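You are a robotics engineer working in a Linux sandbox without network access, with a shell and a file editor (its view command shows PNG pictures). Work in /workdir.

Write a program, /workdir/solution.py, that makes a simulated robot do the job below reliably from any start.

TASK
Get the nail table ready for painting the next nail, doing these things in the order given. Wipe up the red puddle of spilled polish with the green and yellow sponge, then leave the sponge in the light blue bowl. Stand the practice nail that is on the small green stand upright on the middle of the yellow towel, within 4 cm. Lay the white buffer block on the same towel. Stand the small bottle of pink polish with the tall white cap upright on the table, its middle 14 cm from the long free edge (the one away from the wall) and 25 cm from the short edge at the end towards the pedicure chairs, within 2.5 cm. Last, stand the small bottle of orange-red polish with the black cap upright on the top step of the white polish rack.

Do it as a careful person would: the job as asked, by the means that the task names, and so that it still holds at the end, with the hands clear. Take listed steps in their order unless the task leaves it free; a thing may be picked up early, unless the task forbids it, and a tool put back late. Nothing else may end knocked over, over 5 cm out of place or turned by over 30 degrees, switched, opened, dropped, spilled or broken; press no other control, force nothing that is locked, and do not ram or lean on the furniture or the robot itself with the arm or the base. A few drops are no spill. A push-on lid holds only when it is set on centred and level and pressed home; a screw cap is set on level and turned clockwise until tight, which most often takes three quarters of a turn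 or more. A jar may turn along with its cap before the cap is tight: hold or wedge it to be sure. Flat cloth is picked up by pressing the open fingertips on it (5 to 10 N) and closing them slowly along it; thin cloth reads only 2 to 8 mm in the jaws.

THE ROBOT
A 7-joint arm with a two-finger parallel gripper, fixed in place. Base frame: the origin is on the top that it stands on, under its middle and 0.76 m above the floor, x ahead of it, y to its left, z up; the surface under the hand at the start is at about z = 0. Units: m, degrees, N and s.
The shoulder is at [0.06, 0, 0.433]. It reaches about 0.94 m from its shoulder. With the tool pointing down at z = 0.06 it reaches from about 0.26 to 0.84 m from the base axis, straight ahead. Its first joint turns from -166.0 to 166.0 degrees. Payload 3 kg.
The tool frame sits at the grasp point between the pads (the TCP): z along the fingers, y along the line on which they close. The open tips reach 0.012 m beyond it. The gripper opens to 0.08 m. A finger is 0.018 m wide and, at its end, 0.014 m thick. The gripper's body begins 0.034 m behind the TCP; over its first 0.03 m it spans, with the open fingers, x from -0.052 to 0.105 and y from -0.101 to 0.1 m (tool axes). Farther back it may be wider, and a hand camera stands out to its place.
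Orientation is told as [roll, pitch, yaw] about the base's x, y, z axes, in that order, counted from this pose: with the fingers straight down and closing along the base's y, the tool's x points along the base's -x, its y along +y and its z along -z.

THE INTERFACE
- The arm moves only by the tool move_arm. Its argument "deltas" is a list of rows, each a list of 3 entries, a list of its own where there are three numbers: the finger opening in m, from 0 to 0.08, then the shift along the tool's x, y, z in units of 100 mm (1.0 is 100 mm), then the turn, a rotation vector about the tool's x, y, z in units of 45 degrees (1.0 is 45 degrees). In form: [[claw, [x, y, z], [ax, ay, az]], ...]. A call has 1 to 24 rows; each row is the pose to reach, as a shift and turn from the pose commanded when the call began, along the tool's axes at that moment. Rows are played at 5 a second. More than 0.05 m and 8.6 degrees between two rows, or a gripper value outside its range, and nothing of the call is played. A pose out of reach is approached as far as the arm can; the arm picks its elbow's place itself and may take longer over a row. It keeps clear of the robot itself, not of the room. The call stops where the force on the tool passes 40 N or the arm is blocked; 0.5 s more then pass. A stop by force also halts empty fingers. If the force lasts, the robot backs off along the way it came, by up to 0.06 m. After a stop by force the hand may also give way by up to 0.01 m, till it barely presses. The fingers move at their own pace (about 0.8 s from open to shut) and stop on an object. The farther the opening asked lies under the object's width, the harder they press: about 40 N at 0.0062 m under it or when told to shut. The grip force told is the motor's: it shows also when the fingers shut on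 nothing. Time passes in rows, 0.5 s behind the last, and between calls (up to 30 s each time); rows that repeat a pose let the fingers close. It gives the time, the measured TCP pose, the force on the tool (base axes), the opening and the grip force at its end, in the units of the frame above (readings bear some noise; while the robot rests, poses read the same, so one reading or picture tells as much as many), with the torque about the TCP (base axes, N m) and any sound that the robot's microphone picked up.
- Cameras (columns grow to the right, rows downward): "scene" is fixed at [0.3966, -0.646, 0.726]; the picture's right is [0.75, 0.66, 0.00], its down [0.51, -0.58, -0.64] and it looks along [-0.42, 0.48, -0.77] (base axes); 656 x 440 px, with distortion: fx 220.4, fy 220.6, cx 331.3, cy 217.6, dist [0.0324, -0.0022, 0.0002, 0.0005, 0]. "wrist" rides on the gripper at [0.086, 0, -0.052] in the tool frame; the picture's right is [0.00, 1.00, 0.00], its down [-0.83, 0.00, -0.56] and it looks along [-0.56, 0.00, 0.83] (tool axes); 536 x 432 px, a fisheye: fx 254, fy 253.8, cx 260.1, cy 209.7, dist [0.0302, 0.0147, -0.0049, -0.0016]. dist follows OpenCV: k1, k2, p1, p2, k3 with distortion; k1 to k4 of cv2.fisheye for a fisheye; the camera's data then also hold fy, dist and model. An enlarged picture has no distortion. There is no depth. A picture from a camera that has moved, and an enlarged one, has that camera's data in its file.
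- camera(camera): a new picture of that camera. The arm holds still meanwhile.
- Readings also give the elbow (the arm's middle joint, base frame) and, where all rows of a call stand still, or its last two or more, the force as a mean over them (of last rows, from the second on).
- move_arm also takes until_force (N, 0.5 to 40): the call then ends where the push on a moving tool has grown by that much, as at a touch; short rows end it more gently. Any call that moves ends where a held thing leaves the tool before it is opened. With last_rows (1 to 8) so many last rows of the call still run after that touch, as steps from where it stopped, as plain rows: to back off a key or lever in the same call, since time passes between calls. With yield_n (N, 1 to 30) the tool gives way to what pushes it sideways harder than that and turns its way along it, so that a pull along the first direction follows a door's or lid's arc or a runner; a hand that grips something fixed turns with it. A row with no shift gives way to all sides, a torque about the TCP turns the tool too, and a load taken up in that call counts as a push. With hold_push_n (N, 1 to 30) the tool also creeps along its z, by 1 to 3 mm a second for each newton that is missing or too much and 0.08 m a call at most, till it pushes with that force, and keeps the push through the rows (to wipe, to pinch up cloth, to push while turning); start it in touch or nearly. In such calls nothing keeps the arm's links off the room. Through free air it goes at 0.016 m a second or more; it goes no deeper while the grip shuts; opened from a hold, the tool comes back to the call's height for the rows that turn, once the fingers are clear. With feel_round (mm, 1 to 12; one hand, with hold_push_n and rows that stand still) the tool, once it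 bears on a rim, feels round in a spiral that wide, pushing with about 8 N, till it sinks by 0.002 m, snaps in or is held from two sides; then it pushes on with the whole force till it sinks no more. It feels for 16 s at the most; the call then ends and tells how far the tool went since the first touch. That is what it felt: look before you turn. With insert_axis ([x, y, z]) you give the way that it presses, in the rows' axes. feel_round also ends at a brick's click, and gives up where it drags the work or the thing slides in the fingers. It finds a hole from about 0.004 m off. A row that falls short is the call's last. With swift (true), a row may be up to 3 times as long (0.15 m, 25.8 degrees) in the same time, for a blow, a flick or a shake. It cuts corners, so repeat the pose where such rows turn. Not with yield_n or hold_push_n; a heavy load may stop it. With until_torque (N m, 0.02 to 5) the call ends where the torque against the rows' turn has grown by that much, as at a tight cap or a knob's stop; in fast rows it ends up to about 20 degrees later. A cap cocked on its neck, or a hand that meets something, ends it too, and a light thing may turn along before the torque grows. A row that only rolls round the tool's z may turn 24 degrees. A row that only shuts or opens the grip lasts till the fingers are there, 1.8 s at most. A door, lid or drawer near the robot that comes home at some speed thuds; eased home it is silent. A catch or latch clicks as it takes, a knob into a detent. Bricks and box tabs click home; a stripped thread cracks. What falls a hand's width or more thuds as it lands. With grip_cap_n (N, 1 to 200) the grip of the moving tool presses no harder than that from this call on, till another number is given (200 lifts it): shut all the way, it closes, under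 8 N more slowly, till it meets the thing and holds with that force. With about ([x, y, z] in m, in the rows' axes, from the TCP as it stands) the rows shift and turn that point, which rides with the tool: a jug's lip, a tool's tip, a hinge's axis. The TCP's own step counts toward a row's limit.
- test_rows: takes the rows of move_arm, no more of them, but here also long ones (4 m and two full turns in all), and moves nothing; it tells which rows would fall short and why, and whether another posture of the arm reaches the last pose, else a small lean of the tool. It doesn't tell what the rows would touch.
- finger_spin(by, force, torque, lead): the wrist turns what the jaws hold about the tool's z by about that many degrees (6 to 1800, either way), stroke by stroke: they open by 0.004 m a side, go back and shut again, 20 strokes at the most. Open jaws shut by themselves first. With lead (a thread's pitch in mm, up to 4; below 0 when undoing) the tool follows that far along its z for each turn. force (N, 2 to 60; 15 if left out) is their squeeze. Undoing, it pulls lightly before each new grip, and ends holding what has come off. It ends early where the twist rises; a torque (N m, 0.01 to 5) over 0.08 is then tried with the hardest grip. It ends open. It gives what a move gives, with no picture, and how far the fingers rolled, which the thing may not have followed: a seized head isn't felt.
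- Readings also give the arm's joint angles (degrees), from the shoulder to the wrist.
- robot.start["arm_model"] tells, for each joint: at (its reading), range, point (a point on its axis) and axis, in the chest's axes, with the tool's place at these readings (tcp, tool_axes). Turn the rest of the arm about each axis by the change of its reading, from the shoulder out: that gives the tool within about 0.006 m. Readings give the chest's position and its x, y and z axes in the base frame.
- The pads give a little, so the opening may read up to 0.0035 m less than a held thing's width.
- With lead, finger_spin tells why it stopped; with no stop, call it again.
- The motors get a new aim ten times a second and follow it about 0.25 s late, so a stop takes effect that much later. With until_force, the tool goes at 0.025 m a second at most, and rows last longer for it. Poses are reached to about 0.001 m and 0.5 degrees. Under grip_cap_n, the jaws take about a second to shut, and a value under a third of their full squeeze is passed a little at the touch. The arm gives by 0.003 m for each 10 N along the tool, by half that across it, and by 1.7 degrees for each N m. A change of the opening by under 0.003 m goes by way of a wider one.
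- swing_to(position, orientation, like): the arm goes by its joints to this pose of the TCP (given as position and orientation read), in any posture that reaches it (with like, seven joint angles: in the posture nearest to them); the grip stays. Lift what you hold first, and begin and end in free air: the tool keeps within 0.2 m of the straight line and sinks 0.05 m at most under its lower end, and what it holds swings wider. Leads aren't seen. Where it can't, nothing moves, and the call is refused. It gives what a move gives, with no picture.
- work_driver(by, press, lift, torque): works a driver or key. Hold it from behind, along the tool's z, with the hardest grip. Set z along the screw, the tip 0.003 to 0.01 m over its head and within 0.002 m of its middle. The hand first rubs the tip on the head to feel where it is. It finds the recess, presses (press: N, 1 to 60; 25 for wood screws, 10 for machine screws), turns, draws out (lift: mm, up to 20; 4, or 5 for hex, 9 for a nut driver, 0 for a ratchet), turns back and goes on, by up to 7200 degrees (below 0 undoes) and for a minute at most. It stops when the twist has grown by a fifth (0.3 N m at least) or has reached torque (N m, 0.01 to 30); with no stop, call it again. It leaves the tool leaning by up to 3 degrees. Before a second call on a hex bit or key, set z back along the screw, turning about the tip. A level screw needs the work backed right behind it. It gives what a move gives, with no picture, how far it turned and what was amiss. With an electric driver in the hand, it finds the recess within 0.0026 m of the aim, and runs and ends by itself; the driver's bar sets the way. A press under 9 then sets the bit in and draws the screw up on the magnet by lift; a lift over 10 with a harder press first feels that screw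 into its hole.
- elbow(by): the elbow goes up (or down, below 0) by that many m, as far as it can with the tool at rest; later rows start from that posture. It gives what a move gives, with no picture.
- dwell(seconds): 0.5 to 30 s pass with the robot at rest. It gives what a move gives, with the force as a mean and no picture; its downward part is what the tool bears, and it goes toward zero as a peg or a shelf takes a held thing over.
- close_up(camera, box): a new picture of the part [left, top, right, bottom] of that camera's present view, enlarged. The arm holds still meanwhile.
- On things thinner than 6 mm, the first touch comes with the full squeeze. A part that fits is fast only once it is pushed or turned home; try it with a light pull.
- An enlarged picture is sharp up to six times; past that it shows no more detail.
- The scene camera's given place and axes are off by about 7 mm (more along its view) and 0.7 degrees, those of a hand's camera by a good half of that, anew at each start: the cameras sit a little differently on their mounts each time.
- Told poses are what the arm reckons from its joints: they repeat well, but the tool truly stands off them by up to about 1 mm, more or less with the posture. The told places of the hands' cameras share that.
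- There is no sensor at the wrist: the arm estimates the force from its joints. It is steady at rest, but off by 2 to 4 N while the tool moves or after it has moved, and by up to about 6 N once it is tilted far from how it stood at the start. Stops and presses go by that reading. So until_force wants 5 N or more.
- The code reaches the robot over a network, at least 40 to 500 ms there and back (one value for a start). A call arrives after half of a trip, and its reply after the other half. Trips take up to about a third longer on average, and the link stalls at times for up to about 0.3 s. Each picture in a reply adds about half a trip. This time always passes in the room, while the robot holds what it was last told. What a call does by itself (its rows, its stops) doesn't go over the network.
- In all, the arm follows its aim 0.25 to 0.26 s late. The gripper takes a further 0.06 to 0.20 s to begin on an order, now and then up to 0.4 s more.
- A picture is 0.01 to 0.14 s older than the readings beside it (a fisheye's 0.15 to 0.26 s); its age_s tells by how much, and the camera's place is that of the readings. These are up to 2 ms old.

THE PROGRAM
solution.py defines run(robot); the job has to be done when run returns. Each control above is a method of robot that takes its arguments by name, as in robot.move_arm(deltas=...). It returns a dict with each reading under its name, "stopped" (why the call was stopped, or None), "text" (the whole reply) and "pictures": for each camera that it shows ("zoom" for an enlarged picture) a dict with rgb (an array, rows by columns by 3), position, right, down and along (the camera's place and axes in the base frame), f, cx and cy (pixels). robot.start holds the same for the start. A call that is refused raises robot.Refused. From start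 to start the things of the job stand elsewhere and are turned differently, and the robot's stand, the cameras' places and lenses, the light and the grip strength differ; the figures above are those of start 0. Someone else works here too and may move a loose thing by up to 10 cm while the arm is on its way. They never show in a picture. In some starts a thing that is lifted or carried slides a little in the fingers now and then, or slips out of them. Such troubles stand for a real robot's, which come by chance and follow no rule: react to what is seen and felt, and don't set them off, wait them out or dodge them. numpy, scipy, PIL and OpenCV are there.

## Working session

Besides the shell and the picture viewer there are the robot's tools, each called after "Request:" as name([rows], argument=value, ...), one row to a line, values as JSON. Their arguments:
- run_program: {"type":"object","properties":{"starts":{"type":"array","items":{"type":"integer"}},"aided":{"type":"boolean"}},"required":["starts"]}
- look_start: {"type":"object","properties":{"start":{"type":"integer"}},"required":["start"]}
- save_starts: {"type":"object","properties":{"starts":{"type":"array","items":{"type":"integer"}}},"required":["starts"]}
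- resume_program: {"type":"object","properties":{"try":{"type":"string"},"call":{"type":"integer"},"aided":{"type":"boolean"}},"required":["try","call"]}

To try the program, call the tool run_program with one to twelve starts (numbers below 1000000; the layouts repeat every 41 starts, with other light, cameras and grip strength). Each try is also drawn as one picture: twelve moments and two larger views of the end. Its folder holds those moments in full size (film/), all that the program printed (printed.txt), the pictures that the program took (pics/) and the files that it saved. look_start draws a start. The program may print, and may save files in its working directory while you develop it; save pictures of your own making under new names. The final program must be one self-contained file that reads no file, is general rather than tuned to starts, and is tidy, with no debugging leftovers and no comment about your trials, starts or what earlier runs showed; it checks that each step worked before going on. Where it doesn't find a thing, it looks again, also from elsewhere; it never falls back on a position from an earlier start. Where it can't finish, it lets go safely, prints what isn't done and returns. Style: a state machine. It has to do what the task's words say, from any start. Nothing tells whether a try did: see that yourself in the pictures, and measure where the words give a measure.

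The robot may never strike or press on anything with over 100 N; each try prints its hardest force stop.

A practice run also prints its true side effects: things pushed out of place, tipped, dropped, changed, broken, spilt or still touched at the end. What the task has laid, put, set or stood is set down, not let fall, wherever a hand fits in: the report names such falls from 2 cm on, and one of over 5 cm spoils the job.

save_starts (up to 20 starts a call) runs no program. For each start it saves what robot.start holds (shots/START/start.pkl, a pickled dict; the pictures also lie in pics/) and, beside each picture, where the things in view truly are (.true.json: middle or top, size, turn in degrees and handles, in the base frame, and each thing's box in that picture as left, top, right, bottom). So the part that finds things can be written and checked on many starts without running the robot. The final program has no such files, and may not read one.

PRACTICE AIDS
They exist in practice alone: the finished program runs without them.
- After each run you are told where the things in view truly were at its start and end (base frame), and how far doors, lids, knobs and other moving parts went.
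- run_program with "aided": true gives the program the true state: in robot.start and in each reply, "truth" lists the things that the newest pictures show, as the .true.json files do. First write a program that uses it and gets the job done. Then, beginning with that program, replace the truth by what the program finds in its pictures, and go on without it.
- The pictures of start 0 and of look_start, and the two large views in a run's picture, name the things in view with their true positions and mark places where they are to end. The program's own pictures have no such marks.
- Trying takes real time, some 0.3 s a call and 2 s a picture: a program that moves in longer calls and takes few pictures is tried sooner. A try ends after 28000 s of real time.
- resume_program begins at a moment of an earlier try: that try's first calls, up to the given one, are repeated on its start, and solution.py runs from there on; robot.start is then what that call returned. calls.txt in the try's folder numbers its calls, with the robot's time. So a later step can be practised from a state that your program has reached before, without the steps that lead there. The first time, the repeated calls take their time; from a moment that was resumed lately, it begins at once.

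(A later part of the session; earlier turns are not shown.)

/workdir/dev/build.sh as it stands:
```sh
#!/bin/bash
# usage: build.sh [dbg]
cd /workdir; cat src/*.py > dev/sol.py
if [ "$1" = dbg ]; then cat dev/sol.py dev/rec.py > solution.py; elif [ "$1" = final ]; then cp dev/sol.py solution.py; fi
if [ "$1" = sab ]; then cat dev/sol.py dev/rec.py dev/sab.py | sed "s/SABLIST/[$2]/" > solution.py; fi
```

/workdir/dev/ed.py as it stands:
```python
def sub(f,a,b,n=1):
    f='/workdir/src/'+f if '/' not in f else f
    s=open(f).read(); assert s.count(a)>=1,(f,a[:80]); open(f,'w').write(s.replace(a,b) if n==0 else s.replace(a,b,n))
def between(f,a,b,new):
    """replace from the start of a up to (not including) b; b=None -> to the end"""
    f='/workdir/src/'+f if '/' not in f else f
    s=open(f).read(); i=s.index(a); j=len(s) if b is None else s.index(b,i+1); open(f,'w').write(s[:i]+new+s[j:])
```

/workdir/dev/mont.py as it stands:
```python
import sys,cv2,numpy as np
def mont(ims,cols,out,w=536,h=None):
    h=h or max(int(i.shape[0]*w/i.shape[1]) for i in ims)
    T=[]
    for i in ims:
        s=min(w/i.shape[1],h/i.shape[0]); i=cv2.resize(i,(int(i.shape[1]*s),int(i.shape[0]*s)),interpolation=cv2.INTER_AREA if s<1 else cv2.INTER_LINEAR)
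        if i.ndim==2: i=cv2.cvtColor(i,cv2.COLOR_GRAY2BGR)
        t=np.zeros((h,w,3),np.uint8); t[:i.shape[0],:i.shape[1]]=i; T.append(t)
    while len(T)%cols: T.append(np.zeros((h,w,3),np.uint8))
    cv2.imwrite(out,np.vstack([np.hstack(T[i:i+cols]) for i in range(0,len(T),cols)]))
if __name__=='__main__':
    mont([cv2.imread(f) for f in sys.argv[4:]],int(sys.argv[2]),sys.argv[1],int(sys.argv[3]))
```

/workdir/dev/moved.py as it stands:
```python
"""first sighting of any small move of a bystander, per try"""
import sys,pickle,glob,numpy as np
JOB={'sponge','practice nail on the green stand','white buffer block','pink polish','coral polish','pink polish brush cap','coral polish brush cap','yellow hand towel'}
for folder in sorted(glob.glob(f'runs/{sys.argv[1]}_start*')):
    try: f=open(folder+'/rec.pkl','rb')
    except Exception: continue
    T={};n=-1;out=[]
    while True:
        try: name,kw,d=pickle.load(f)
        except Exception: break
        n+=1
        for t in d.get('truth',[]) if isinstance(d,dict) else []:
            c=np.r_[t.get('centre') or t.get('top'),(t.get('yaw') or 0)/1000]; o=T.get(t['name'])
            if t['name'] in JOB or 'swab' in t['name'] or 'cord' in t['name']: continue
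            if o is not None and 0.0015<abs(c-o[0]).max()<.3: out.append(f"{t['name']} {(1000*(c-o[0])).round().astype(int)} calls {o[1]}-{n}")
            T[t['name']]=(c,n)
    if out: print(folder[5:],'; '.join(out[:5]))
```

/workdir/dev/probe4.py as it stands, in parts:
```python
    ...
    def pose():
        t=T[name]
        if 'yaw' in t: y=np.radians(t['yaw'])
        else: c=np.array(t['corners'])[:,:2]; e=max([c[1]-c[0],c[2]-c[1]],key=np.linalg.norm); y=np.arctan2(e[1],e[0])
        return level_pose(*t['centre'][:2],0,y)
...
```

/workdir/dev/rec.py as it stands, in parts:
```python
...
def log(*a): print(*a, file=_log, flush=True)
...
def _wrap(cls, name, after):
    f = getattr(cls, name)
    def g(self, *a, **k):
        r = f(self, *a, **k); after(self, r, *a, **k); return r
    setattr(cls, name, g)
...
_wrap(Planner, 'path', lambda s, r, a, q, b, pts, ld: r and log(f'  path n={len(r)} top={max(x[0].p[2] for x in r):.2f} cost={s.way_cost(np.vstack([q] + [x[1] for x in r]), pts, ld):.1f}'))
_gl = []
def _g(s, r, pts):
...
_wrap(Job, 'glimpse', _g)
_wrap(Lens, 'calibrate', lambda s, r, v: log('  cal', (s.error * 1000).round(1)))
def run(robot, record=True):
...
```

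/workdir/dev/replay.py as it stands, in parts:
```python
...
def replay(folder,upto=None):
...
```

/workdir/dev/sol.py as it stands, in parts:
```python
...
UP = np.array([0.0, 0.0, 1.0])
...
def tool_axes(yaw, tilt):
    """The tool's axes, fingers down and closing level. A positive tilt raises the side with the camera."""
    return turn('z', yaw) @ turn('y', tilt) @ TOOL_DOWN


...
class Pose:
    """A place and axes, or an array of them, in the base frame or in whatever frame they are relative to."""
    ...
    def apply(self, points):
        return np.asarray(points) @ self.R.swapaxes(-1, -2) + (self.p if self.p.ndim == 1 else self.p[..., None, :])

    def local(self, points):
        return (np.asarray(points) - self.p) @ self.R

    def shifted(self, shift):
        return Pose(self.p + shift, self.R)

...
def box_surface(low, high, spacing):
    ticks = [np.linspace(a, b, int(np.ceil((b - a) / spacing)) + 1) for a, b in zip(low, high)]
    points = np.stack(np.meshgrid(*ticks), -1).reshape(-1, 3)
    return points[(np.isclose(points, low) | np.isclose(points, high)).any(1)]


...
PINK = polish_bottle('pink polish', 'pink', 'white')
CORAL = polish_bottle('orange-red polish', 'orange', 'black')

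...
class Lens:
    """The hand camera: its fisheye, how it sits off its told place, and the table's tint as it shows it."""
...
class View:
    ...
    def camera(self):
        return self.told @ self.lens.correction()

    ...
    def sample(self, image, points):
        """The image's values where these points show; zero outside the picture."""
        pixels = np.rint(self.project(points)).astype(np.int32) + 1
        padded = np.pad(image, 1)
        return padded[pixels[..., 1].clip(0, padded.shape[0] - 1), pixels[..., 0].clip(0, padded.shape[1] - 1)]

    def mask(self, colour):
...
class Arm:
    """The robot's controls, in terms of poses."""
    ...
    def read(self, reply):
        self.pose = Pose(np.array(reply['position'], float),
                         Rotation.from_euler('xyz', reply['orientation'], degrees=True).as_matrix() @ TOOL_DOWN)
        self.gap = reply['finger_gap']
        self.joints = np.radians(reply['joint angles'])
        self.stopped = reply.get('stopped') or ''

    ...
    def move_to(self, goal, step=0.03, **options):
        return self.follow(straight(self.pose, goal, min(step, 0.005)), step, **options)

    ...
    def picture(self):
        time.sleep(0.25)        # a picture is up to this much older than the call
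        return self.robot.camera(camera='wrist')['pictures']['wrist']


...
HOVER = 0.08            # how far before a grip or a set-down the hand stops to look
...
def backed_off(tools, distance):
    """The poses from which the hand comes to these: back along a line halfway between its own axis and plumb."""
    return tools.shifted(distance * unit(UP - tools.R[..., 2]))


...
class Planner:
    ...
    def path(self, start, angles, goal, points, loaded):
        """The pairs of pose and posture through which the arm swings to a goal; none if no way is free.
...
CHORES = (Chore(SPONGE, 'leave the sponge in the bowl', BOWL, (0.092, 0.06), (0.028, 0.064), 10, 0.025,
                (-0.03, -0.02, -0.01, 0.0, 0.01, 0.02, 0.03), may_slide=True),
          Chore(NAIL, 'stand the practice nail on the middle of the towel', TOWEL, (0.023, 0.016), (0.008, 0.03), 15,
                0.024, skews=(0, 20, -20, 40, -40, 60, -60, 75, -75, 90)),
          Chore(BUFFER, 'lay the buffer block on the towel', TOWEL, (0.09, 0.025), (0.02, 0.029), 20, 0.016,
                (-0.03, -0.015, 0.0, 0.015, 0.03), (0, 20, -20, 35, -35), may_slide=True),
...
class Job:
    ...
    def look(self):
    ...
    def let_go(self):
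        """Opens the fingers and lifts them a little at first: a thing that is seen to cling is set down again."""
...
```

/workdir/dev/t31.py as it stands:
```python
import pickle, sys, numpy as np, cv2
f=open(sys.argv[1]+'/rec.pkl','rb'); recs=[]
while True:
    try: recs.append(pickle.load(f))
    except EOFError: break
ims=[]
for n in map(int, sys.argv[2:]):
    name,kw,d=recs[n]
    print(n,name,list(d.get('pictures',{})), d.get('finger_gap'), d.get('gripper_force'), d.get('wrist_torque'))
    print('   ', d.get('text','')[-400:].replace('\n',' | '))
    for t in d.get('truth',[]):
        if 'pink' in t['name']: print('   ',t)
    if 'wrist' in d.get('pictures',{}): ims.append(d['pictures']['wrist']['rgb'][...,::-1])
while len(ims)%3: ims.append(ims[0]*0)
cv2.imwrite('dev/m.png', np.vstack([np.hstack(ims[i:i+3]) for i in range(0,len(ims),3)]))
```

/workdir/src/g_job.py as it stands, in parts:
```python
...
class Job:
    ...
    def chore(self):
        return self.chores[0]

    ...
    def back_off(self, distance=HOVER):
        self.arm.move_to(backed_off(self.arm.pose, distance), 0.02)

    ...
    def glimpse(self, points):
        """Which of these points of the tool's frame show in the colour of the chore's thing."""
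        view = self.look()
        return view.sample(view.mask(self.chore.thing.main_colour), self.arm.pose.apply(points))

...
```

```bash
cd /workdir && python dev/moved.py 033 | cut -c1-220; grep -h cling runs/033_*/log.txt | sed 's/  cling //' | sort | awk '{printf "%s | ", $0} END {print ""}' | sed 's/practice nail/nail/g; s/orange-red polish/coral/g; s/ polish//g; s/ block//g; s/iou=//g' ; grep -c "something outside" runs/033_*/log.txt | tr '\n' ' '
```

```text
buffer 0.18 n=592,641 | buffer 0.22 n=863,898 | buffer 0.26 n=924,918 | buffer 0.33 n=1433,1082 | buffer 0.36 n=1320,1030 | buffer 0.44 n=1747,895 | buffer 0.48 n=1853,1223 | buffer 0.49 n=1543,1036 | buffer 0.60 n=1344,924 | buffer 0.61 n=1411,1121 | buffer 0.65 n=1176,1219 | buffer 0.75 n=1399,1273 | coral 0.00 n=137,160 | coral 0.06 n=162,180 | coral 0.49 n=464,516 | coral 0.50 n=472,490 | coral 0.50 n=498,493 | coral 0.52 n=482,518 | coral 0.52 n=517,522 | coral 0.52 n=520,531 | coral 0.53 n=530,531 | coral 0.53 n=600,541 | coral 0.56 n=463,517 | coral 0.56 n=492,511 | pink 0.01 n=144,267 | pink 0.03 n=80,108 | pink 0.32 n=407,431 | pink 0.34 n=438,460 | pink 0.35 n=407,459 | pink 0.37 n=444,455 | pink 0.39 n=483,487 | pink 0.42 n=497,553 | pink 0.46 n=381,316 | pink 0.46 n=474,392 | pink 0.49 n=568,537 | pink 0.53 n=567,513 | nail 0.21 n=399,307 | nail 0.29 n=465,422 | nail 0.32 n=459,420 | nail 0.32 n=516,395 | nail 0.32 n=549,413 | nail 0.34 n=505,395 | nail 0.35 n=480,396 | nail 0.35 n=541,418 | nail 0.36 n=380,379 | nail 0.36 n=389,371 | nail 0.36 n=476,381 | nail 0.37 n=438,332 | sponge 0.00 n=0,1566 | sponge 0.67 n=4302,3588 | sponge 0.67 n=4508,3751 | sponge 0.68 n=4166,3583 | sponge 0.69 n=4289,3547 | sponge 0.70 n=4331,3755 | sponge 0.70 n=4409,3833 | sponge 0.77 n=3625,3489 | sponge 0.77 n=3658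,3692 | sponge 0.78 n=3892,3800 | sponge 0.83 n=3772,3633 | sponge 0.83 n=4085,4011 | 
runs/033_start248/log.txt:0 runs/033_start251/log.txt:0 runs/033_start255/log.txt:0 runs/033_start256/log.txt:0 runs/033_start260/log.txt:0 runs/033_start261/log.txt:0 runs/033_start262/log.txt:0 runs/033_start267/log.txt:0 runs/033_start268/log.txt:0 runs/033_start270/log.txt:0 runs/033_start271/log.txt:0 runs/033_start272/log.txt:0 
```

```bash
cd /workdir && grep -n -B12 -A14 "!!!" runs/033_start262/log.txt | grep -v " camera$" | sed 's/move_//; s/  */ /g' | cut -c1-190 | head -70; echo; grep -n -B8 -A3 "!!!" runs/033_start272/log.txt | sed 's/move_//; s/  */ /g' | cut -c1-220
```

```text
149-DRAG [buffer block] cpu=16
150- 86 12 t=144 p=[-0.0225 0.2405 0.0396] F=[0. 0.4 4.2] gap=0.0000 q=[101 34 4 150 6 30 3] {'until_force': 5} stopped in row 12: the force on the tool changed by as much as was asked; the 
151- inhand [-15. -2. 23. 0.]
152- 87 1 t=145 p=[-0.0225 0.2405 0.0397] F=[-0.2 0.4 3.8] gap=0.0000 q=[101 34 4 150 6 30 4] {'until_force': 5} stopped in row 1: the force on the tool changed by as much as was asked; the 
153- 88 4 t=147 p=[-0.047 0.2651 0.0398] F=[ 2.5 -1.5 5.6] gap=0.0000 q=[102 35 6 145 6 34 6] {'until_force': 15} 
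154- inhand [-11. -6. 26. 0.]
155- 89 5 t=149 p=[-0.0493 0.2886 0.1156] F=[-0.1 -0.8 -0.8] gap=0.0000 q=[100 22 7 147 6 46 6] 
156- 90 2 t=151 p=[-0.0493 0.2886 0.1155] F=[-0.3 -1. -0.5] gap=0.0445 q=[100 22 7 146 6 46 6] 
158- find buffer block n=1 score=0.98 [-0.041 0.26 0. ] yaw=157 up=1.00 err [-1.1 0.2] tyaw=157
159-REACH [buffer block] cpu=17
160- plan p=[-0.055 0.266 0.04 ] az=113 r=0.29 tw=-144 tilt=-35 cost=53 hold None open 0.0 DRAG [ 0.1797 -0.0097 0. ] clear [0.0307]
161:!!! Trouble('there is no free way')
162-RECOVER [buffer block] cpu=22
163- 92 2 t=157 p=[-0.0493 0.2886 0.1155] F=[-0.4 -0.6 -0.3] gap=0.0445 q=[100 22 7 146 6 46 6] 
164- 93 3 t=159 p=[-0.0508 0.302 0.1578] F=[ 1.3 -1. -0.1] gap=0.0445 q=[ 99 16 7 146 6 53 7] 
165-SEARCH [buffer block] cpu=22
166- chosen p=[-0.001 0.33 0.201] az=101 r=0.34 tw=41 tilt=20 clear [0.0782]
167- path n=1 top=0.20 cost=2.7
168- 94 swing 0 t=160 p=[-0.0007 0.3295 0.2009] F=[ 0.6 -0.7 1.1] gap=0.0445 q=[ 93 1 4 157 19 40 21] 
170- chosen p=[0.011 0.304 0.205] az=99 r=0.31 tw=-121 tilt=-20 clear [0.08]
171- path n=5 top=0.28 cost=5.0
172- 96 swing 0 t=162 p=[-0.0007 0.3292 0.2801] F=[-0.1 0.3 0.4] gap=0.0445 q=[ 91 -13 4 156 16 54 25] 
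173- 97 swing 0 t=164 p=[0.0033 0.321 0.2797] F=[0.4 0.5 1.9] gap=0.0445 q=[ 98 -20 3 164 -1 42 -12] 
174- 98 swing 0 t=166 p=[0.0071 0.3125 0.2797] F=[0. 0. 0.5] gap=0.0445 q=[ 98 -26 1 172 12 32 -78] 
175- 99 swing 0 t=169 p=[0.0104 0.3033 0.2803] F=[0.4 1.2 0.1] gap=0.0445 q=[ 91 -20 2 163 21 51 -143] 
176- 100 swing 0 t=170 p=[0.0106 0.3035 0.2052] F=[ 0.4 -0.3 2.9] gap=0.0445 q=[ 93 -5 2 164 28 37 -150] 
178- find buffer block n=2 score=0.94 [-0.04 0.26 0. ] yaw=157 up=1.00 err [-0.4 0.1] tyaw=157
179-REACH [buffer block] cpu=23
180- plan p=[-0.041 0.26 0.04 ] az=111 r=0.28 tw=34 tilt=35 cost=55 hold None open 0.0 DRAG [ 0.1798 -0.0094 0. ] clear [0.0208]
181:!!! Trouble('there is no free way')
182-RECOVER [buffer block] cpu=27
183- 102 2 t=176 p=[0.0105 0.3035 0.2053] F=[ 0.7 -0.1 2.6] gap=0.0445 q=[ 93 -5 2 164 28 36 -150] 
184- 103 1 t=177 p=[0.0122 0.3048 0.2151] F=[-0.1 0.2 0.2] gap=0.0445 q=[ 92 -7 2 164 27 38 -149] 
185-SEARCH [buffer block] cpu=27
186- chosen p=[-0.007 0.319 0.205] az=102 r=0.33 tw=-138 tilt=-20 clear [0.08]
187- path n=1 top=0.21 cost=1.1
188- 104 swing 0 t=178 p=[-0.0062 0.3189 0.2052] F=[ 1.6 -0.5 2.2] gap=0.0445 q=[ 94 -1 4 158 19 40 -158] 
190- chosen p=[-0. 0.33 0.201] az=100 r=0.34 tw=40 tilt=20 clear [0.0782]
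191- path n=5 top=0.34 cost=6.1
192- 106 swing 0 t=181 p=[-0.0059 0.3186 0.3397] F=[-0.1 0.2 0.2] gap=0.0445 q=[ 94 -22 2 154 14 65 -152] 
193- 107 swing 0 t=183 p=[-0.0043 0.3226 0.3402] F=[0.1 0. 1.4] gap=0.0445 q=[ 98 -33 1 165 10 47 -88] 
194- 108 swing 0 t=186 p=[-0.003 0.326 0.3396] F=[-0.2 -1.2 0.5] gap=0.0445 q=[100 -28 2 160 -1 54 -18] 
195- 109 swing 0 t=188 p=[-0. 0.3296 0.34 ] F=[-0.1 0.2 1.3] gap=0.0445 q=[ 91 -20 4 152 14 65 27] 

164- 98 camera
165- find buffer block n=1 score=0.99 [0.129 0.252 0. ] yaw=7 up=1.00 err [-0.7 -0.4] tyaw=7
166- 99 2 t=157 p=[0.1514 0.2539 0.0572] F=[-1. 0.6 -1.6] gap=0.0453 q=[ 57 30 14 156 70 11 -7] 
167- 100 camera
168- find buffer block n=1 score=0.99 [0.129 0.252 0. ] yaw=7 up=1.00 err [-0.6 -0.4] tyaw=7
169-GRIP [buffer block] cpu=16
170- 101 9 t=159 p=[0.1462 0.2542 0.029 ] F=[-2.4 1. 1.1] gap=0.0453 q=[ 54 37 18 152 76 8 -15] {'until_force': 7} 
171- 102 3 t=160 p=[0.1463 0.2541 0.0291] F=[-2. 1.5 0.9] gap=0.0453 q=[ 54 37 18 152 76 8 -15] {'until_force': 7} 
172:!!! Trouble('the hand did not get down ()')
173-RECOVER [buffer block] cpu=16
174- 103 2 t=161 p=[0.1463 0.2541 0.029 ] F=[-2. 1.4 1.2] gap=0.0453 q=[ 54 37 18 152 76 8 -15] 
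175- 104 4 t=162 p=[0.1605 0.2549 0.1078] F=[-1.8 -0.1 0.7] gap=0.0453 q=[ 61 16 8 162 56 19 7] 
```

```bash
cd /workdir && python - <<'EOF'
import sys; sys.path.insert(0,'dev')
import t7
import inspect; print(inspect.getsource(t7)[:1500])
EOF
cp dev/sol.py solution.py; cat >> solution.py <<'EOF'


def run(robot):
    job = Job.__new__(Job)
    job.arm = arm = Arm(robot); arm.claw = 0.0; job.robot = robot
    job.lens = Lens(arm.picture()); job.chores = list(CHORES[3:]); job.held = Pose(np.array([0, 0, 0.058]), tool_axes(0.0, 0.0))
    v = job.look(); ok = v.valid & (v.v > np.median(v.v[v.valid])); job.lens.tint = np.array([np.median(v.a[ok]), np.median(v.b[ok])])
    class S:
        poses = {}
        def at_rest(s, p): return p
    job.scene = S(); job.opening = 0.037
    g = job.glimpse; last = []
    def gl(p):
        r = g(p); last.append(r)
        if len(last) % 2 == 0: print('iou', (last[-2] & r).sum() / (last[-2] | r).sum(), r.sum(), arm.pose.p)
        return r
    job.glimpse = gl
    job.let_go()
    print([(t['centre'], t['tilt']) for t in robot.camera(camera='wrist').get('truth', []) if t['name'] == 'pink polish'])
EOF
```

```text
"""plans the whole job from the survey of recorded tries"""
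from replay import *
def surveyed(folder):
    recs=records(folder); job=Job(Fake(recs,None)); views=[]
    for n,k,d in recs[1:]:
        if isinstance(d,dict) and 'position' in d: job.arm.read(d)
        if n=='camera':
            job.arm.picture=lambda:d['pictures']['wrist']; v=job.look(); v.rgb=d['pictures']['wrist']['rgb']; v.n=len(views); views.append(v)
            if len(views)==11: break
    job.lens.find_tint(views[:3]); job.lens.calibrate(views[:3]); f=guess_table(views[:3]); job.lens.calibrate(views); job.settle(fit_table(views,f)); sc=job.scene
    ok=[sc.locate(t,views) for t in THINGS]; assert all(ok),ok
    sc.slot=find_slot(views,sc.poses[RACK]); job.spill=sc.puddle=find_puddle(views,sc.chart); sc.map_clutter(views); job.views=views
    job.truth={t['name']:t for t in recs[0][2].get('truth',[])}
    return job
def f2(t): s = to_station(t); return f'r={s[1]:.2f} tw={np.degrees(s[3]):.0f} ti={np.degrees(s[4]):.0f}'
def plan_all(job):
    sc=job.scene
    def go(g,pts,ld):
        P,Q=job.planner.path(job.arm.pose,job.arm.joints,backed_off(g,HOVER),pts,ld); c=job.planner.way_cost(np.vstack([job.arm.joints,Q]),pts,ld); job.arm.pose,job.arm.joints=P[-1],Q[-1]
        return f'[{len(P)} {P.p[:,2].max():.2f} {c:.0f} j5,6={np.degrees(Q[-1][4]):.0f},{np.degrees(Q[-1][5]):.0f}]'
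    while job.chores:
        t0=time.time(); th=job.chore.thing; o=th.name[:4]
        try:
            job.plan_grip(); o+=f' {f2(
```

Request:
resume_program(try="029_start217", call=107, aided=true)

```text
start 217: the program ran to its end; ended at 212 s after 8 calls; force stops 0; side effects: polish pink tipped; polish pink was dropped, not set down; pink polish was let fall 6 cm into its place; picture: runs/034_start217/film.png
truly, at the start (base frame, m): sponge middle [0.376, 0.018, 0.016]; soak bowl middle [0.287, -0.21, 0.028], turned 10.0 degrees; practice nail on the green stand middle [0.297, 0.313, 0.013], turned -74.0 degrees; yellow hand towel middle [0.287, 0.782, 0.003], its own corners [[0.133, 0.632, 0.003], [0.415, 0.627, 0.003], [0.431, 0.914, 0.003], [0.148, 0.92, 0.003]], 100% lying open; white buffer block middle [0.039, 0.584, 0.013], turned 148.0 degrees; pink polish middle [0.2, 0.3, 0.025], turned -90.0 degrees; nail table top [0.255, 0.225, 0.0], turned 0.0 degrees; coral polish middle [0.26, 0.23, 0.025], turned -70.0 degrees; top step of the polish rack top [0.585, 0.113, 0.061], turned -1.0 degrees; nail lamp key middle [0.36, 0.5, 0.099], slid to -0.0 (shut 0.0, open 0.002); pink polish brush cap middle [0.2, 0.3, 0.042], turned -90.0 degrees; nail lamp middle [0.4, 0.5, 0.049], turned 0.0 degrees; coral polish brush cap middle [0.26, 0.23, 0.042], turned -70.0 degrees
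truly, at the end (base frame, m): sponge middle [0.288, -0.21, 0.036]; soak bowl middle [0.287, -0.21, 0.028], turned 10.0 degrees; practice nail on the green stand middle [0.297, 0.313, 0.013], turned -74.0 degrees; yellow hand towel middle [0.287, 0.782, 0.003], its own corners [[0.133, 0.632, 0.003], [0.415, 0.627, 0.003], [0.431, 0.914, 0.003], [0.148, 0.92, 0.003]], 100% lying open; white buffer block middle [0.039, 0.584, 0.013], turned 148.0 degrees; pink polish middle [0.053, 0.647, 0.016], turned -150.0 degrees; nail table top [0.255, 0.225, 0.0], turned 0.0 degrees; coral polish middle [0.26, 0.23, 0.025], turned -70.0 degrees; top step of the polish rack top [0.585, 0.113, 0.061], turned -1.0 degrees; pink polish brush cap middle [0.064, 0.633, 0.015], turned -150.0 degrees; nail lamp key middle [0.36, 0.5, 0.099], slid to -0.0 (shut 0.0, open 0.002); nail lamp middle [0.4, 0.5, 0.049], turned 0.0 degrees
truly, parts that move: nail lamp key slides from 0 (shut) to 2 (open) mm: -0 at the start, -0 to -0 on the way, -0 at the end
iou 0.7155425219941349 599 [0.0217 0.6976 0.0706]
[([0.05, 0.656, 0.019], 100)]
```

```bash
cd /workdir/dev && cat > e19.py <<'EOF'
from ed import *
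between('g_job.py', '    def glimpse(self, points):', '    def let_go(self):', '''    def comes_along(self, points):
        """Lifts the hand a little. Tells whether the thing round these points is seen to rise with it."""
        down, before = self.arm.pose, self.look()
        self.back_off(0.014)
        after = self.look()
        sights = (before, points), (after, points), (after, points + self.arm.pose.p - down.p)
        in_sight = np.all([view.sample(view.valid, at) for view, at in sights], axis=0)
        was, stayed, rose = (view.sample(view.mask(self.chore.thing.main_colour), at[in_sight]) for view, at in sights)
        return (rose != was).sum() < (stayed != was).sum()

''')
between('g_job.py', '        low, high = thing.box\n        down, around', '        arm.move_to(backed_off(down, HOVER), 0.02)', '''        down, (low, high) = arm.pose, thing.box
        around = down.apply(self.held.local(box_surface(low - 0.004, high + 0.004, 0.002)))
        self.held = None
        for _ in range(3):
            if not self.comes_along(around):
                break
            arm.move_to(down.shifted(-0.003 * UP), 0.004, until_force=5)
''')
EOF
python e19.py; cd ..; dev/build.sh; sed -n 1,60p dev/replay.py; ls runs/034_start217/pics
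```

```text
"""replay(folder): runs the current source against the recorded replies; stops where the calls differ."""
import sys,pickle,os; sys.path.insert(0,'/workdir/dev')
exec(open('/workdir/dev/sol.py').read()+open('/workdir/dev/rec.py').read(),globals())
from mont import mont
time.sleep=lambda s:None
def records(folder):
    f=open(folder+'/rec.pkl','rb'); out=[]
    while True:
        try: out.append(pickle.load(f))
        except Exception: return out
class End(BaseException): pass
class Fake:
    class Refused(Exception): pass
    def __init__(s,recs,upto): s.recs=recs; s.start=recs[0][2]; s.i=0; s.upto=upto or len(recs)-1
    def __getattr__(s,name):
        def call(**kw):
            s.i+=1
            if s.i>s.upto or s.recs[s.i][0]!=name: raise End(f'call {s.i}: {name} vs {s.recs[min(s.i,len(s.recs)-1)][0]}')
            d=s.recs[s.i][2]
            if isinstance(d,str): raise s.Refused(d)
            return d
        return call
def replay(folder,upto=None):
    global _log
    _log=open('/workdir/dev/replay.txt','w'); job=Job(Rec(Fake(records(folder),upto),None))
    job.seen=[]; look=job.look
    def l(): v=look(); v.n=job.robot.n; v.rgb=job.robot.r.recs[job.robot.r.i][2]['pictures']['wrist']['rgb']; job.seen.append(v); return v
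    job.look=l
    try: job.run()
    except End as e: print('end:',e)
    return job

def overlay(v,items=(),colours=()):
    im=v.rgb[...,::-1].copy(); im[~v.valid]=im[~v.valid]*.6
    for c,col in zip(colours,((255,0,255),(0,255,0),(255,128,0),(0,0,255))): im[v.mask(c)]=im[v.mask(c)]*.4+np.array(col)*.6
    for th,pose in items:
        for _,pts in th.parts: cv2.polylines(im,[cv2.convexHull(np.rint(v.project(pose.apply(pts))).astype(np.int32))],True,(0,0,0),1)
    cv2.putText(im,str(v.n),(5,20),0,.7,(0,255,255),2); return im
135_wrist.json
135_wrist.png
136_wrist.json
136_wrist.png
138_wrist.json
138_wrist.png
140_wrist.json
140_wrist.png
142_wrist.json
142_wrist.png
```

```bash
cd /workdir && python - <<'EOF'
p='/workdir/dev/rec.py'; s=open(p).read()
i=s.index("_gl = []"); j=s.index("_wrap(Lens, 'calibrate'")
s=s[:i]+"_wrap(Job, 'comes_along', lambda s, r, p: r and log('  CLINGS', s.chore.thing.name))\n"+s[j:]
open(p,'w').write(s)
EOF
cat > dev/t33.py <<'EOF'
import sys; sys.path.insert(0,'dev')
from replay import *
import replay as RP
src=open('/workdir/dev/sol.py').read()
def ca(self, points):
    down, before = self.arm.pose, self.look()
    self.back_off(0.014)
    after = self.look()
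    sights = (before, points), (after, points), (after, points + self.arm.pose.p - down.p)
    in_sight = np.all([view.sample(view.valid, at) for view, at in sights], axis=0)
    was, stayed, rose = (view.sample(view.mask(self.chore.thing.main_colour), at[in_sight]) for view, at in sights)
    print(f'{self.chore.thing.name[:4]} n={was.sum()} rose {(rose != was).sum()} stayed {(stayed != was).sum()}', end=' | ', flush=True)
    return False
Job.comes_along=ca
for f in sys.argv[1:]:
    print(f[-3:], end=': '); replay(f)
EOF
(python dev/t33.py runs/033_start2{48,51,55,56,60,61} > /tmp/a.txt 2>&1 & python dev/t33.py runs/033_start2{62,67,68,70,71,72} > /tmp/b.txt 2>&1; wait); cat /tmp/a.txt /tmp/b.txt | cut -c1-300
cp dev/sol.py solution.py; cat >> solution.py <<'EOF'


def run(robot):
    job = Job.__new__(Job)
    job.arm = arm = Arm(robot); arm.claw = 0.0; job.robot = robot
    job.lens = Lens(arm.picture()); job.chores = list(CHORES[3:]); job.held = Pose(np.array([0, 0, 0.058]), tool_axes(0.0, 0.0))
    v = job.look(); ok = v.valid & (v.v > np.median(v.v[v.valid])); job.lens.tint = np.array([np.median(v.a[ok]), np.median(v.b[ok])])
    class S:
        poses = {}
        def at_rest(s, p): return p
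    job.scene = S(); job.opening = 0.037
    def ca(points, self=job):
        down, before = self.arm.pose, self.look()
        self.back_off(0.014)
        after = self.look()
        sights = (before, points), (after, points), (after, points + self.arm.pose.p - down.p)
        in_sight = np.all([view.sample(view.valid, at) for view, at in sights], axis=0)
        was, stayed, rose = (view.sample(view.mask(self.chore.thing.main_colour), at[in_sight]) for view, at in sights)
        print(f'n={was.sum()} rose {(rose != was).sum()} stayed {(stayed != was).sum()}')
        return (rose != was).sum() < (stayed != was).sum()
    job.comes_along = ca
    job.let_go()
    print([(t['centre'], t['tilt']) for t in robot.camera(camera='wrist').get('truth', []) if t['name'] == 'pink polish'])
EOF
```

```text
248: spon n=4495 rose 1590 stayed 169 | prac n=516 rose 468 stayed 81 | buff n=1848 rose 1086 stayed 356 | pink n=407 rose 421 stayed 143 | oran n=498 rose 333 stayed 112 | The table is ready.
251: spon n=3611 rose 911 stayed 190 | prac n=505 rose 442 stayed 102 | buff n=1165 rose 484 stayed 202 | pink n=80 rose 179 stayed 56 | oran n=600 rose 351 stayed 110 | The table is ready.
255: spon n=4286 rose 1540 stayed 221 | prac n=438 rose 354 stayed 77 | buff n=1422 rose 1241 stayed 406 | pink n=567 rose 332 stayed 89 | oran n=463 rose 276 stayed 126 | The table is ready.
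256: spon n=0 rose 1550 stayed 1985 | prac n=540 rose 461 stayed 77 | GRIP: the buffer block has left the fingers
buff n=1390 rose 361 stayed 51 | pink n=144 rose 399 stayed 89 | oran n=517 rose 329 stayed 131 | The table is ready.
260: spon n=3719 rose 592 stayed 71 | prac n=549 rose 498 stayed 84 | buff n=1408 rose 599 stayed 249 | pink n=494 rose 427 stayed 95 | oran n=464 rose 334 stayed 131 | The table is ready.
261: spon n=3617 rose 915 stayed 85 | prac n=388 rose 355 stayed 77 | buff n=913 rose 1073 stayed 690 | pink n=407 rose 430 stayed 114 | oran n=482 rose 318 stayed 100 | The table is ready.
262: spon n=4373 rose 1384 stayed 153 | prac n=477 rose 422 stayed 68 | REACH: there is no free way
REACH: there is no free way
buff n=863 rose 1115 stayed 719 | pink n=483 rose 430 stayed 103 | oran n=137 rose 296 stayed 95 | The table is ready.
267: spon n=4293 rose 1380 stayed 210 | prac n=380 rose 355 stayed 54 | buff n=1521 rose 864 stayed 235 | pink n=381 rose 257 stayed 97 | oran n=472 rose 321 stayed 133 | The table is ready.
268: spon n=4141 rose 1457 stayed 193 | prac n=474 rose 403 stayed 92 | GRIP: the buffer block has left the fingers
buff n=1344 rose 561 stayed 416 | pink n=444 rose 413 stayed 114 | oran n=162 rose 304 stayed 85 | The table is ready.
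270: spon n=3874 rose 906 stayed 68 | prac n=456 rose 452 stayed 109 | buff n=581 rose 842 stayed 541 | pink n=568 rose 376 stayed 78 | oran n=520 rose 331 stayed 93 | The table is ready.
271: spon n=4272 rose 1407 stayed 166 | prac n=399 rose 458 stayed 154 | buff n=1297 rose 1095 stayed 793 | pink n=438 rose 450 stayed 132 | oran n=530 rose 328 stayed 113 | The table is ready.
272: spon n=4063 rose 714 stayed 121 | prac n=464 rose 493 stayed 103 | GRIP: the hand did not get down ()
buff n=1747 rose 1034 stayed 539 | pink n=474 rose 322 stayed 97 | oran n=492 rose 286 stayed 127 | The table is ready.
```

Request:
resume_program(try="029_start217", call=107, aided=true)

```text
start 217: the program ran to its end; ended at 220 s after 16 calls; force stops 0; side effects: none; picture: runs/035_start217/film.png
truly, at the start (base frame, m): sponge middle [0.376, 0.018, 0.016]; soak bowl middle [0.287, -0.21, 0.028], turned 10.0 degrees; practice nail on the green stand middle [0.297, 0.313, 0.013], turned -74.0 degrees; yellow hand towel middle [0.287, 0.782, 0.003], its own corners [[0.133, 0.632, 0.003], [0.415, 0.627, 0.003], [0.431, 0.914, 0.003], [0.148, 0.92, 0.003]], 100% lying open; white buffer block middle [0.039, 0.584, 0.013], turned 148.0 degrees; pink polish middle [0.2, 0.3, 0.025], turned -90.0 degrees; nail table top [0.255, 0.225, 0.0], turned 0.0 degrees; coral polish middle [0.26, 0.23, 0.025], turned -70.0 degrees; top step of the polish rack top [0.585, 0.113, 0.061], turned -1.0 degrees; nail lamp key middle [0.36, 0.5, 0.099], slid to -0.0 (shut 0.0, open 0.002); pink polish brush cap middle [0.2, 0.3, 0.042], turned -90.0 degrees; nail lamp middle [0.4, 0.5, 0.049], turned 0.0 degrees; coral polish brush cap middle [0.26, 0.23, 0.042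], turned -70.0 degrees
truly, at the end (base frame, m): sponge middle [0.288, -0.21, 0.036]; soak bowl middle [0.287, -0.21, 0.028], turned 10.0 degrees; practice nail on the green stand middle [0.297, 0.313, 0.013], turned -74.0 degrees; yellow hand towel middle [0.287, 0.782, 0.003], its own corners [[0.133, 0.632, 0.003], [0.415, 0.627, 0.003], [0.431, 0.914, 0.003], [0.148, 0.92, 0.003]], 100% lying open; white buffer block middle [0.039, 0.584, 0.013], turned 148.0 degrees; pink polish middle [0.024, 0.691, 0.025], turned -85.0 degrees; nail table top [0.255, 0.225, 0.0], turned 0.0 degrees; coral polish middle [0.26, 0.23, 0.025], turned -70.0 degrees; top step of the polish rack top [0.585, 0.113, 0.061], turned -1.0 degrees; pink polish brush cap middle [0.024, 0.691, 0.042], turned -85.0 degrees; nail lamp key middle [0.36, 0.5, 0.099], slid to -0.0 (shut 0.0, open 0.002); nail lamp middle [0.4, 0.5, 0.049], turned 0.0 degrees
truly, parts that move: nail lamp key slides from 0 (shut) to 2 (open) mm: -0 at the start, -0 to -0 on the way, -0 at the end
n=571 rose 152 stayed 432
n=668 rose 81 stayed 448
n=696 rose 625 stayed 347
[([0.024, 0.691, 0.025], 0)]
```

```bash
cd /workdir && grep -n -A12 "SET_DOWN \[sponge" runs/033_start256/log.txt | cut -c1-130; N=$(grep -A12 "SET_DOWN \[sponge" runs/033_start256/log.txt | grep camera | awk '{print $1}' | head -3); python dev/t31.py runs/033_start256 $N >/dev/null
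```

```text
96:SET_DOWN [sponge] cpu=10
97-   58 move_ 3 t=106 p=[ 0.2385 -0.4164  0.0817] F=[-1.3  0.3  0.7] gap=0.0347 q=[ -72   34    3  131   21   33 -159]  
98-   59 move_ 13 t=110 p=[ 0.2407 -0.4109  0.0352] F=[-0.7  0.8  4.9] gap=0.0350 q=[ -73   41    4  128   22   28 -160] {'until_f
99-      inhand [1. 0. 6. 0.]
100-   60 move_ 1 t=110 p=[ 0.2405 -0.4108  0.0407] F=[-0.7  0.7  1.9] gap=0.0350 q=[ -73   40    4  129   22   29 -160]  
101-   61 move_ 2 t=112 p=[ 0.2407 -0.4108  0.0395] F=[-0.5  0.5  0.4] gap=0.0717 q=[ -73   40    4  128   22   29 -160]  
102-   62 camera
103-   63 move_ 1 t=113 p=[ 0.2393 -0.4125  0.0529] F=[-0.8  0.8 -0.6] gap=0.0717 q=[ -72   38    4  129   22   30 -160]  
104-   64 camera
105-  cling sponge iou=0.00 n=0,1566
106-   65 move_ 4 t=115 p=[ 0.2367 -0.4238  0.1195] F=[-0.2  1.4  1.1] gap=0.0717 q=[ -72   28    2  132   19   38 -157]  
107-CHECK_PLACE [sponge] cpu=11
108-   66 camera
```

View /workdir/dev/m.png

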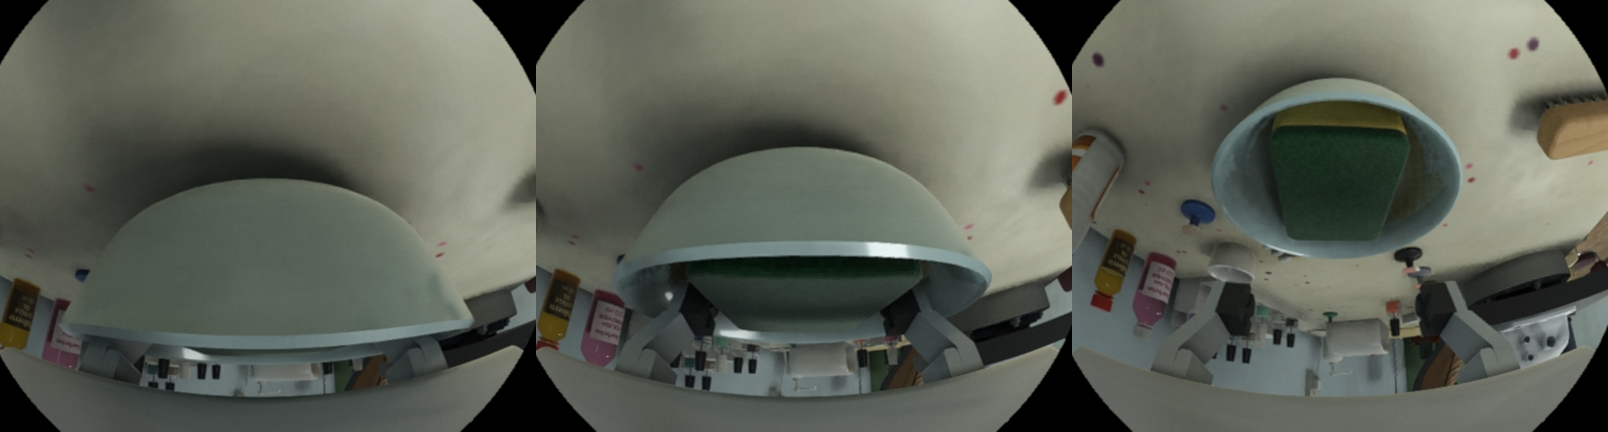

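```bash
cd /workdir/dev && cat > e20.py <<'EOF'
from ed import *
sub('g_job.py', "return (rose != was).sum() < (stayed != was).sum()", "return (rose != was).sum() < min((stayed != was).sum(), was.sum())")
sub('g_job.py', "        for _ in range(3):\n            if not self.comes_along", "        for _ in range(5):\n            if not self.comes_along")
EOF
python e20.py; cd ..; dev/build.sh; n=0; for d in runs/02[2-7]_* runs/033_*; do n=$((n+1)); grep -H "left the fingers" $d/printed.txt; done | sed 's/runs.//; s/.printed.txt//; s/has left.*//'; ls -d runs/02[2-7]_* runs/033_* | wc -l
```

```text
022_start57:GRIP: the pink polish 
024_start53:GRIP: the pink polish 
026_start148:GRIP: the orange-red polish 
026_start64:CARRY: the practice nail 
033_start256:GRIP: the buffer block 
033_start268:GRIP: the buffer block 
61
```

```bash
cd /workdir && for s in 256 268; do grep -B7 -A8 "left the fingers" runs/033_start$s/log.txt | sed 's/move_//; s/  */ /g' | cut -c1-230; echo; done
```

```text
 find buffer block n=1 score=0.97 [0.214 0.185 0. ] yaw=38 up=1.00 err [ 0. -0.1] tyaw=38
GRIP [buffer block] cpu=14
 97 9 t=164 p=[0.2136 0.1856 0.0164] F=[1.4 0.2 0.5] gap=0.0448 q=[ 45 38 3 153 9 19 1] {'until_force': 7} 
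 98 2 t=166 p=[0.2139 0.1856 0.0162] F=[1.1 0.4 0.8] gap=0.0248 q=[ 45 38 3 153 9 19 1] {'grip_cap_n': 20} 
 inhand [-1. -1. 3. 0.]
 99 5 t=168 p=[0.2301 0.1987 0.0936] F=[ 1.4 -1.1 -0.5] gap=0.0000 q=[ 45 21 2 157 7 32 2] stopped in row 5: the held thing left the tool; the commanded pose is now the measured one
 truth: white buffer block [0.214 0.185 0.013] -> [0.221 0.192 0.013] tilt 0
!!! Trouble('the buffer block has left the fingers')
RECOVER [buffer block] cpu=14
 100 2 t=169 p=[0.2301 0.1987 0.0935] F=[ 1.7 -1. -0.3] gap=0.0448 q=[ 45 21 2 157 7 32 2] 
 101 4 t=171 p=[0.2437 0.2091 0.1585] F=[ 0.9 0.5 -0.3] gap=0.0448 q=[ 45 9 2 157 6 44 4] 
SEARCH [buffer block] cpu=14
 chosen p=[0.29 0.251 0.201] az=47 r=0.34 tw=7 tilt=20 clear [0.0641]
 path n=1 top=0.20 cost=1.1
 102 swing 0 t=172 p=[0.2907 0.2507 0.2012] F=[ 0.1 -0.4 0. ] gap=0.0448 q=[ 45 3 2 153 3 44 4] 
 103 camera

 find buffer block n=1 score=0.97 [0.106 0.249 0. ] yaw=144 up=1.00 err [ 0.1 -1.3] tyaw=144
GRIP [buffer block] cpu=17
 102 9 t=163 p=[0.0938 0.258 0.0169] F=[ 0.9 -3.1 0.9] gap=0.0628 q=[ 90 40 -2 144 -21 36 1] {'until_force': 7} 
 103 2 t=166 p=[0.0938 0.258 0.0166] F=[ 1.2 -3.2 0.7] gap=0.0248 q=[ 90 40 -2 144 -21 36 1] {'grip_cap_n': 20} 
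 inhand [14. -0. 16. 0.]
 104 5 t=168 p=[0.0854 0.2834 0.0916] F=[ 1.9 -3. -1.5] gap=0.0000 q=[ 89 27 0 146 -17 47 -3] stopped in row 5: the held thing left the tool; the commanded pose is now the measured one
 truth: white buffer block [0.101 0.238 0.013] -> [0.099 0.244 0.013] tilt 0
!!! Trouble('the buffer block has left the fingers')
RECOVER [buffer block] cpu=17
 105 2 t=170 p=[0.0854 0.2834 0.0915] F=[ 1.8 -2.9 -1.7] gap=0.0634 q=[ 89 27 0 146 -17 47 -3] 
 106 4 t=171 p=[0.0781 0.3056 0.1566] F=[ 1.9 -3.2 -1.7] gap=0.0634 q=[ 88 17 3 146 -14 57 -6] 
SEARCH [buffer block] cpu=17
 chosen p=[0.076 0.347 0.201] az=87 r=0.35 tw=-13 tilt=20 clear [0.08]
 path n=1 top=0.20 cost=1.3
 107 swing 0 t=172 p=[0.0765 0.3464 0.2011] F=[ 0.8 -0.9 -1.6] gap=0.0634 q=[ 85 4 4 152 -6 44 -6] 
 108 camera
```

```bash
cd /workdir && cat dev/t30.py; cat dev/t12.py | head -50
```

```text
from t12 import *
rng=np.random.default_rng(0)
for s in map(int,sys.argv[1:]):
  for th in (PINK,CORAL):
    o=[]
    for yaw in np.radians(range(0,360,45)):
        job=make(s); sc=job.scene; job.spill=job.spill*False; job.chores=[c for c in CHORES if c.thing is th]
        for t in (SPONGE,NAIL,BUFFER): sc.poses.pop(t)
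        if th is CORAL: sc.poses[PINK]=sc.table@level_pose(*PINK_PLACE)
        p=sc.poses[th].p+(0 if th is CORAL else sc.table.R@[-.08,.15,0])
        sc.poses[th]=level_pose(*p[:2],BOTTLE_RADIUS,yaw)@Pose(np.array([-0.015,0,0]),turn('y',np.pi/2))
        r=plan(job,True)[0]; o.append(('FAIL '+r.split('!!!')[1][:30]) if '!!!' in r else r.split(' op=')[0].split('ti=')[1]+'$'+r.split('$')[1].split()[0]+('A' if 'ASIDE' in r else ''))
    print(s,th.name,o,flush=True)
"""plans all 41 layouts from the truth, with the clutter of a surveyed one"""
from t7 import *
import replay as R, json, glob; R.__dict__['_log']=open('/dev/null','w')
def truth(s):
    T={}
    for f in glob.glob(f'shots/{s}/pics/*.true.json'):
        d=json.load(open(f))
        for t in d if isinstance(d,list) else d['things']: T[t['name']]=t
    return T
def tf(T): t=T['nail table']; return level_pose(*t['top'][:2],0,np.radians(t['yaw']))
if not os.path.exists('dev/ref.pkl'):
    j=surveyed('runs/013_start9'); k=surveyed('runs/013_start14'); sc=j.scene; A=tf(truth(9)).inverse()
    cl=np.minimum(sc.clutter,ndimage.grey_dilation(k.scene.clutter,5))
    pickle.dump((cl,sc.litter&ndimage.binary_dilation(k.scene.litter,iterations=3),sc.puddle,sc.slot,[(x.p,x.R) for x in (A@sc.table,A@sc.poses[RACK],A@sc.poses[TOWEL],A@sc.poses[PINK],A@sc.poses[CORAL])],records('runs/013_start9')[:1]),open('dev/ref.pkl','wb'))
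cl,lit,pud,slot,rel,recs=pickle.load(open('dev/ref.pkl','rb'))
def make(s):
    T=truth(s); F=tf(T); job=Job(Fake(recs,None)); P=[F@Pose(*x) for x in rel]; job.settle(P[0]); sc=job.scene
    sc.clutter=cl.copy(); sc.is_mapped=True; sc.litter=lit; sc.slot=slot; job.spill=sc.puddle=pud
    sc.poses={RACK:P[1],TOWEL:P[2],PINK:P[3],CORAL:P[4]}
    for th in (SPONGE,BOWL,NAIL,BUFFER):
        t=T[TRUE[th.name]]
        if 'yaw' in t: y=np.radians(t['yaw'])
        else: c=np.array(t['corners'])[:,:2]; e=max([c[1]-c[0],c[2]-c[1]],key=np.linalg.norm); y=np.arctan2(e[1],e[0])
        sc.poses[th]=level_pose(*t['centre'][:2],0,y); sc.clutter[sc.chart.footprint(sc.poses[th].apply(th.points),.012)]=0
    job.arm.pose=from_station([0,.5,.27,0,0]); job.arm.joints=job.linkage.solve(job.arm.pose[None])[0][0]; job.arm.gap=.06
    def swing(p,q): job.arm.pose,job.arm.joints=p,q; return True
    job.arm.swing=swing; job.check_hold=lambda:None
    return job
def plan(job,verbose):
    sc=job.scene; out=[]
    while job.chores:
        th=job.chore.thing; o=th.name[:2]; odd=False
        try:
            for k in range(4):
                job.arm.gap=.05; a=job.plan_approach(); c=sc.room.clearance(a.goal[None],hand_points(a.opening))[0]
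                o+=f' {f2(a.goal)} op={a.opening:.3f} c={c:.3f} ${a.cost:.0f}'; odd|=c<.006
                job.travel(backed_off(a.goal,HOVER))
                if a.shift is not None:
                    o+=f' DRAG{a.shift[:2].round(2)}'; odd=True; sc.poses[th]=sc.poses[th].shifted(a.shift); job.drags+=1; continue
                job.held=a.hold; job.arm.gap=job.chore.size[1]
                if not a.must_regrip: break
                odd=True; sc.poses[th]=job.bring_to(job.spare_site()); job.held=None; o+=f' ASIDE{sc.poses[th].p[:2].round(2)}'
            if job.must_wipe:
                job.bring_to(job.wipe_site()); job.look=lambda:None; job.look_at(sc.chart.points[sc.puddle].mean(0),[],.24)
            sc.poses[th]=job.bring_to(job.place_site()); bc=sc.room.clearance(straight(backed_off(job.goal,.1),job.goal),BODY_POINTS).min(); q=job.linkage.continue_to(job.goal[None],job.arm.joints[None])[0]; fc=job.planner.forearm_clearance(q)[0]; o+=f' -> {f2(job.goal)} body={bc:.3f} fore={fc:.3f} q56={np.degrees(job.arm.joints[4:6]).round()}{np.degrees(q[0,4:6]).round()}'; odd|=(bc<.014 and th is not CORAL) or fc<.02
        except Trouble as e: o+=' !!! '+str(e); odd=True
        if odd or verbose: out.append(o)
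        job.chores.pop(0); job.spill=job.spill*False; job.held=None; job.drags=0
    return out
if __name__=='__main__':
```

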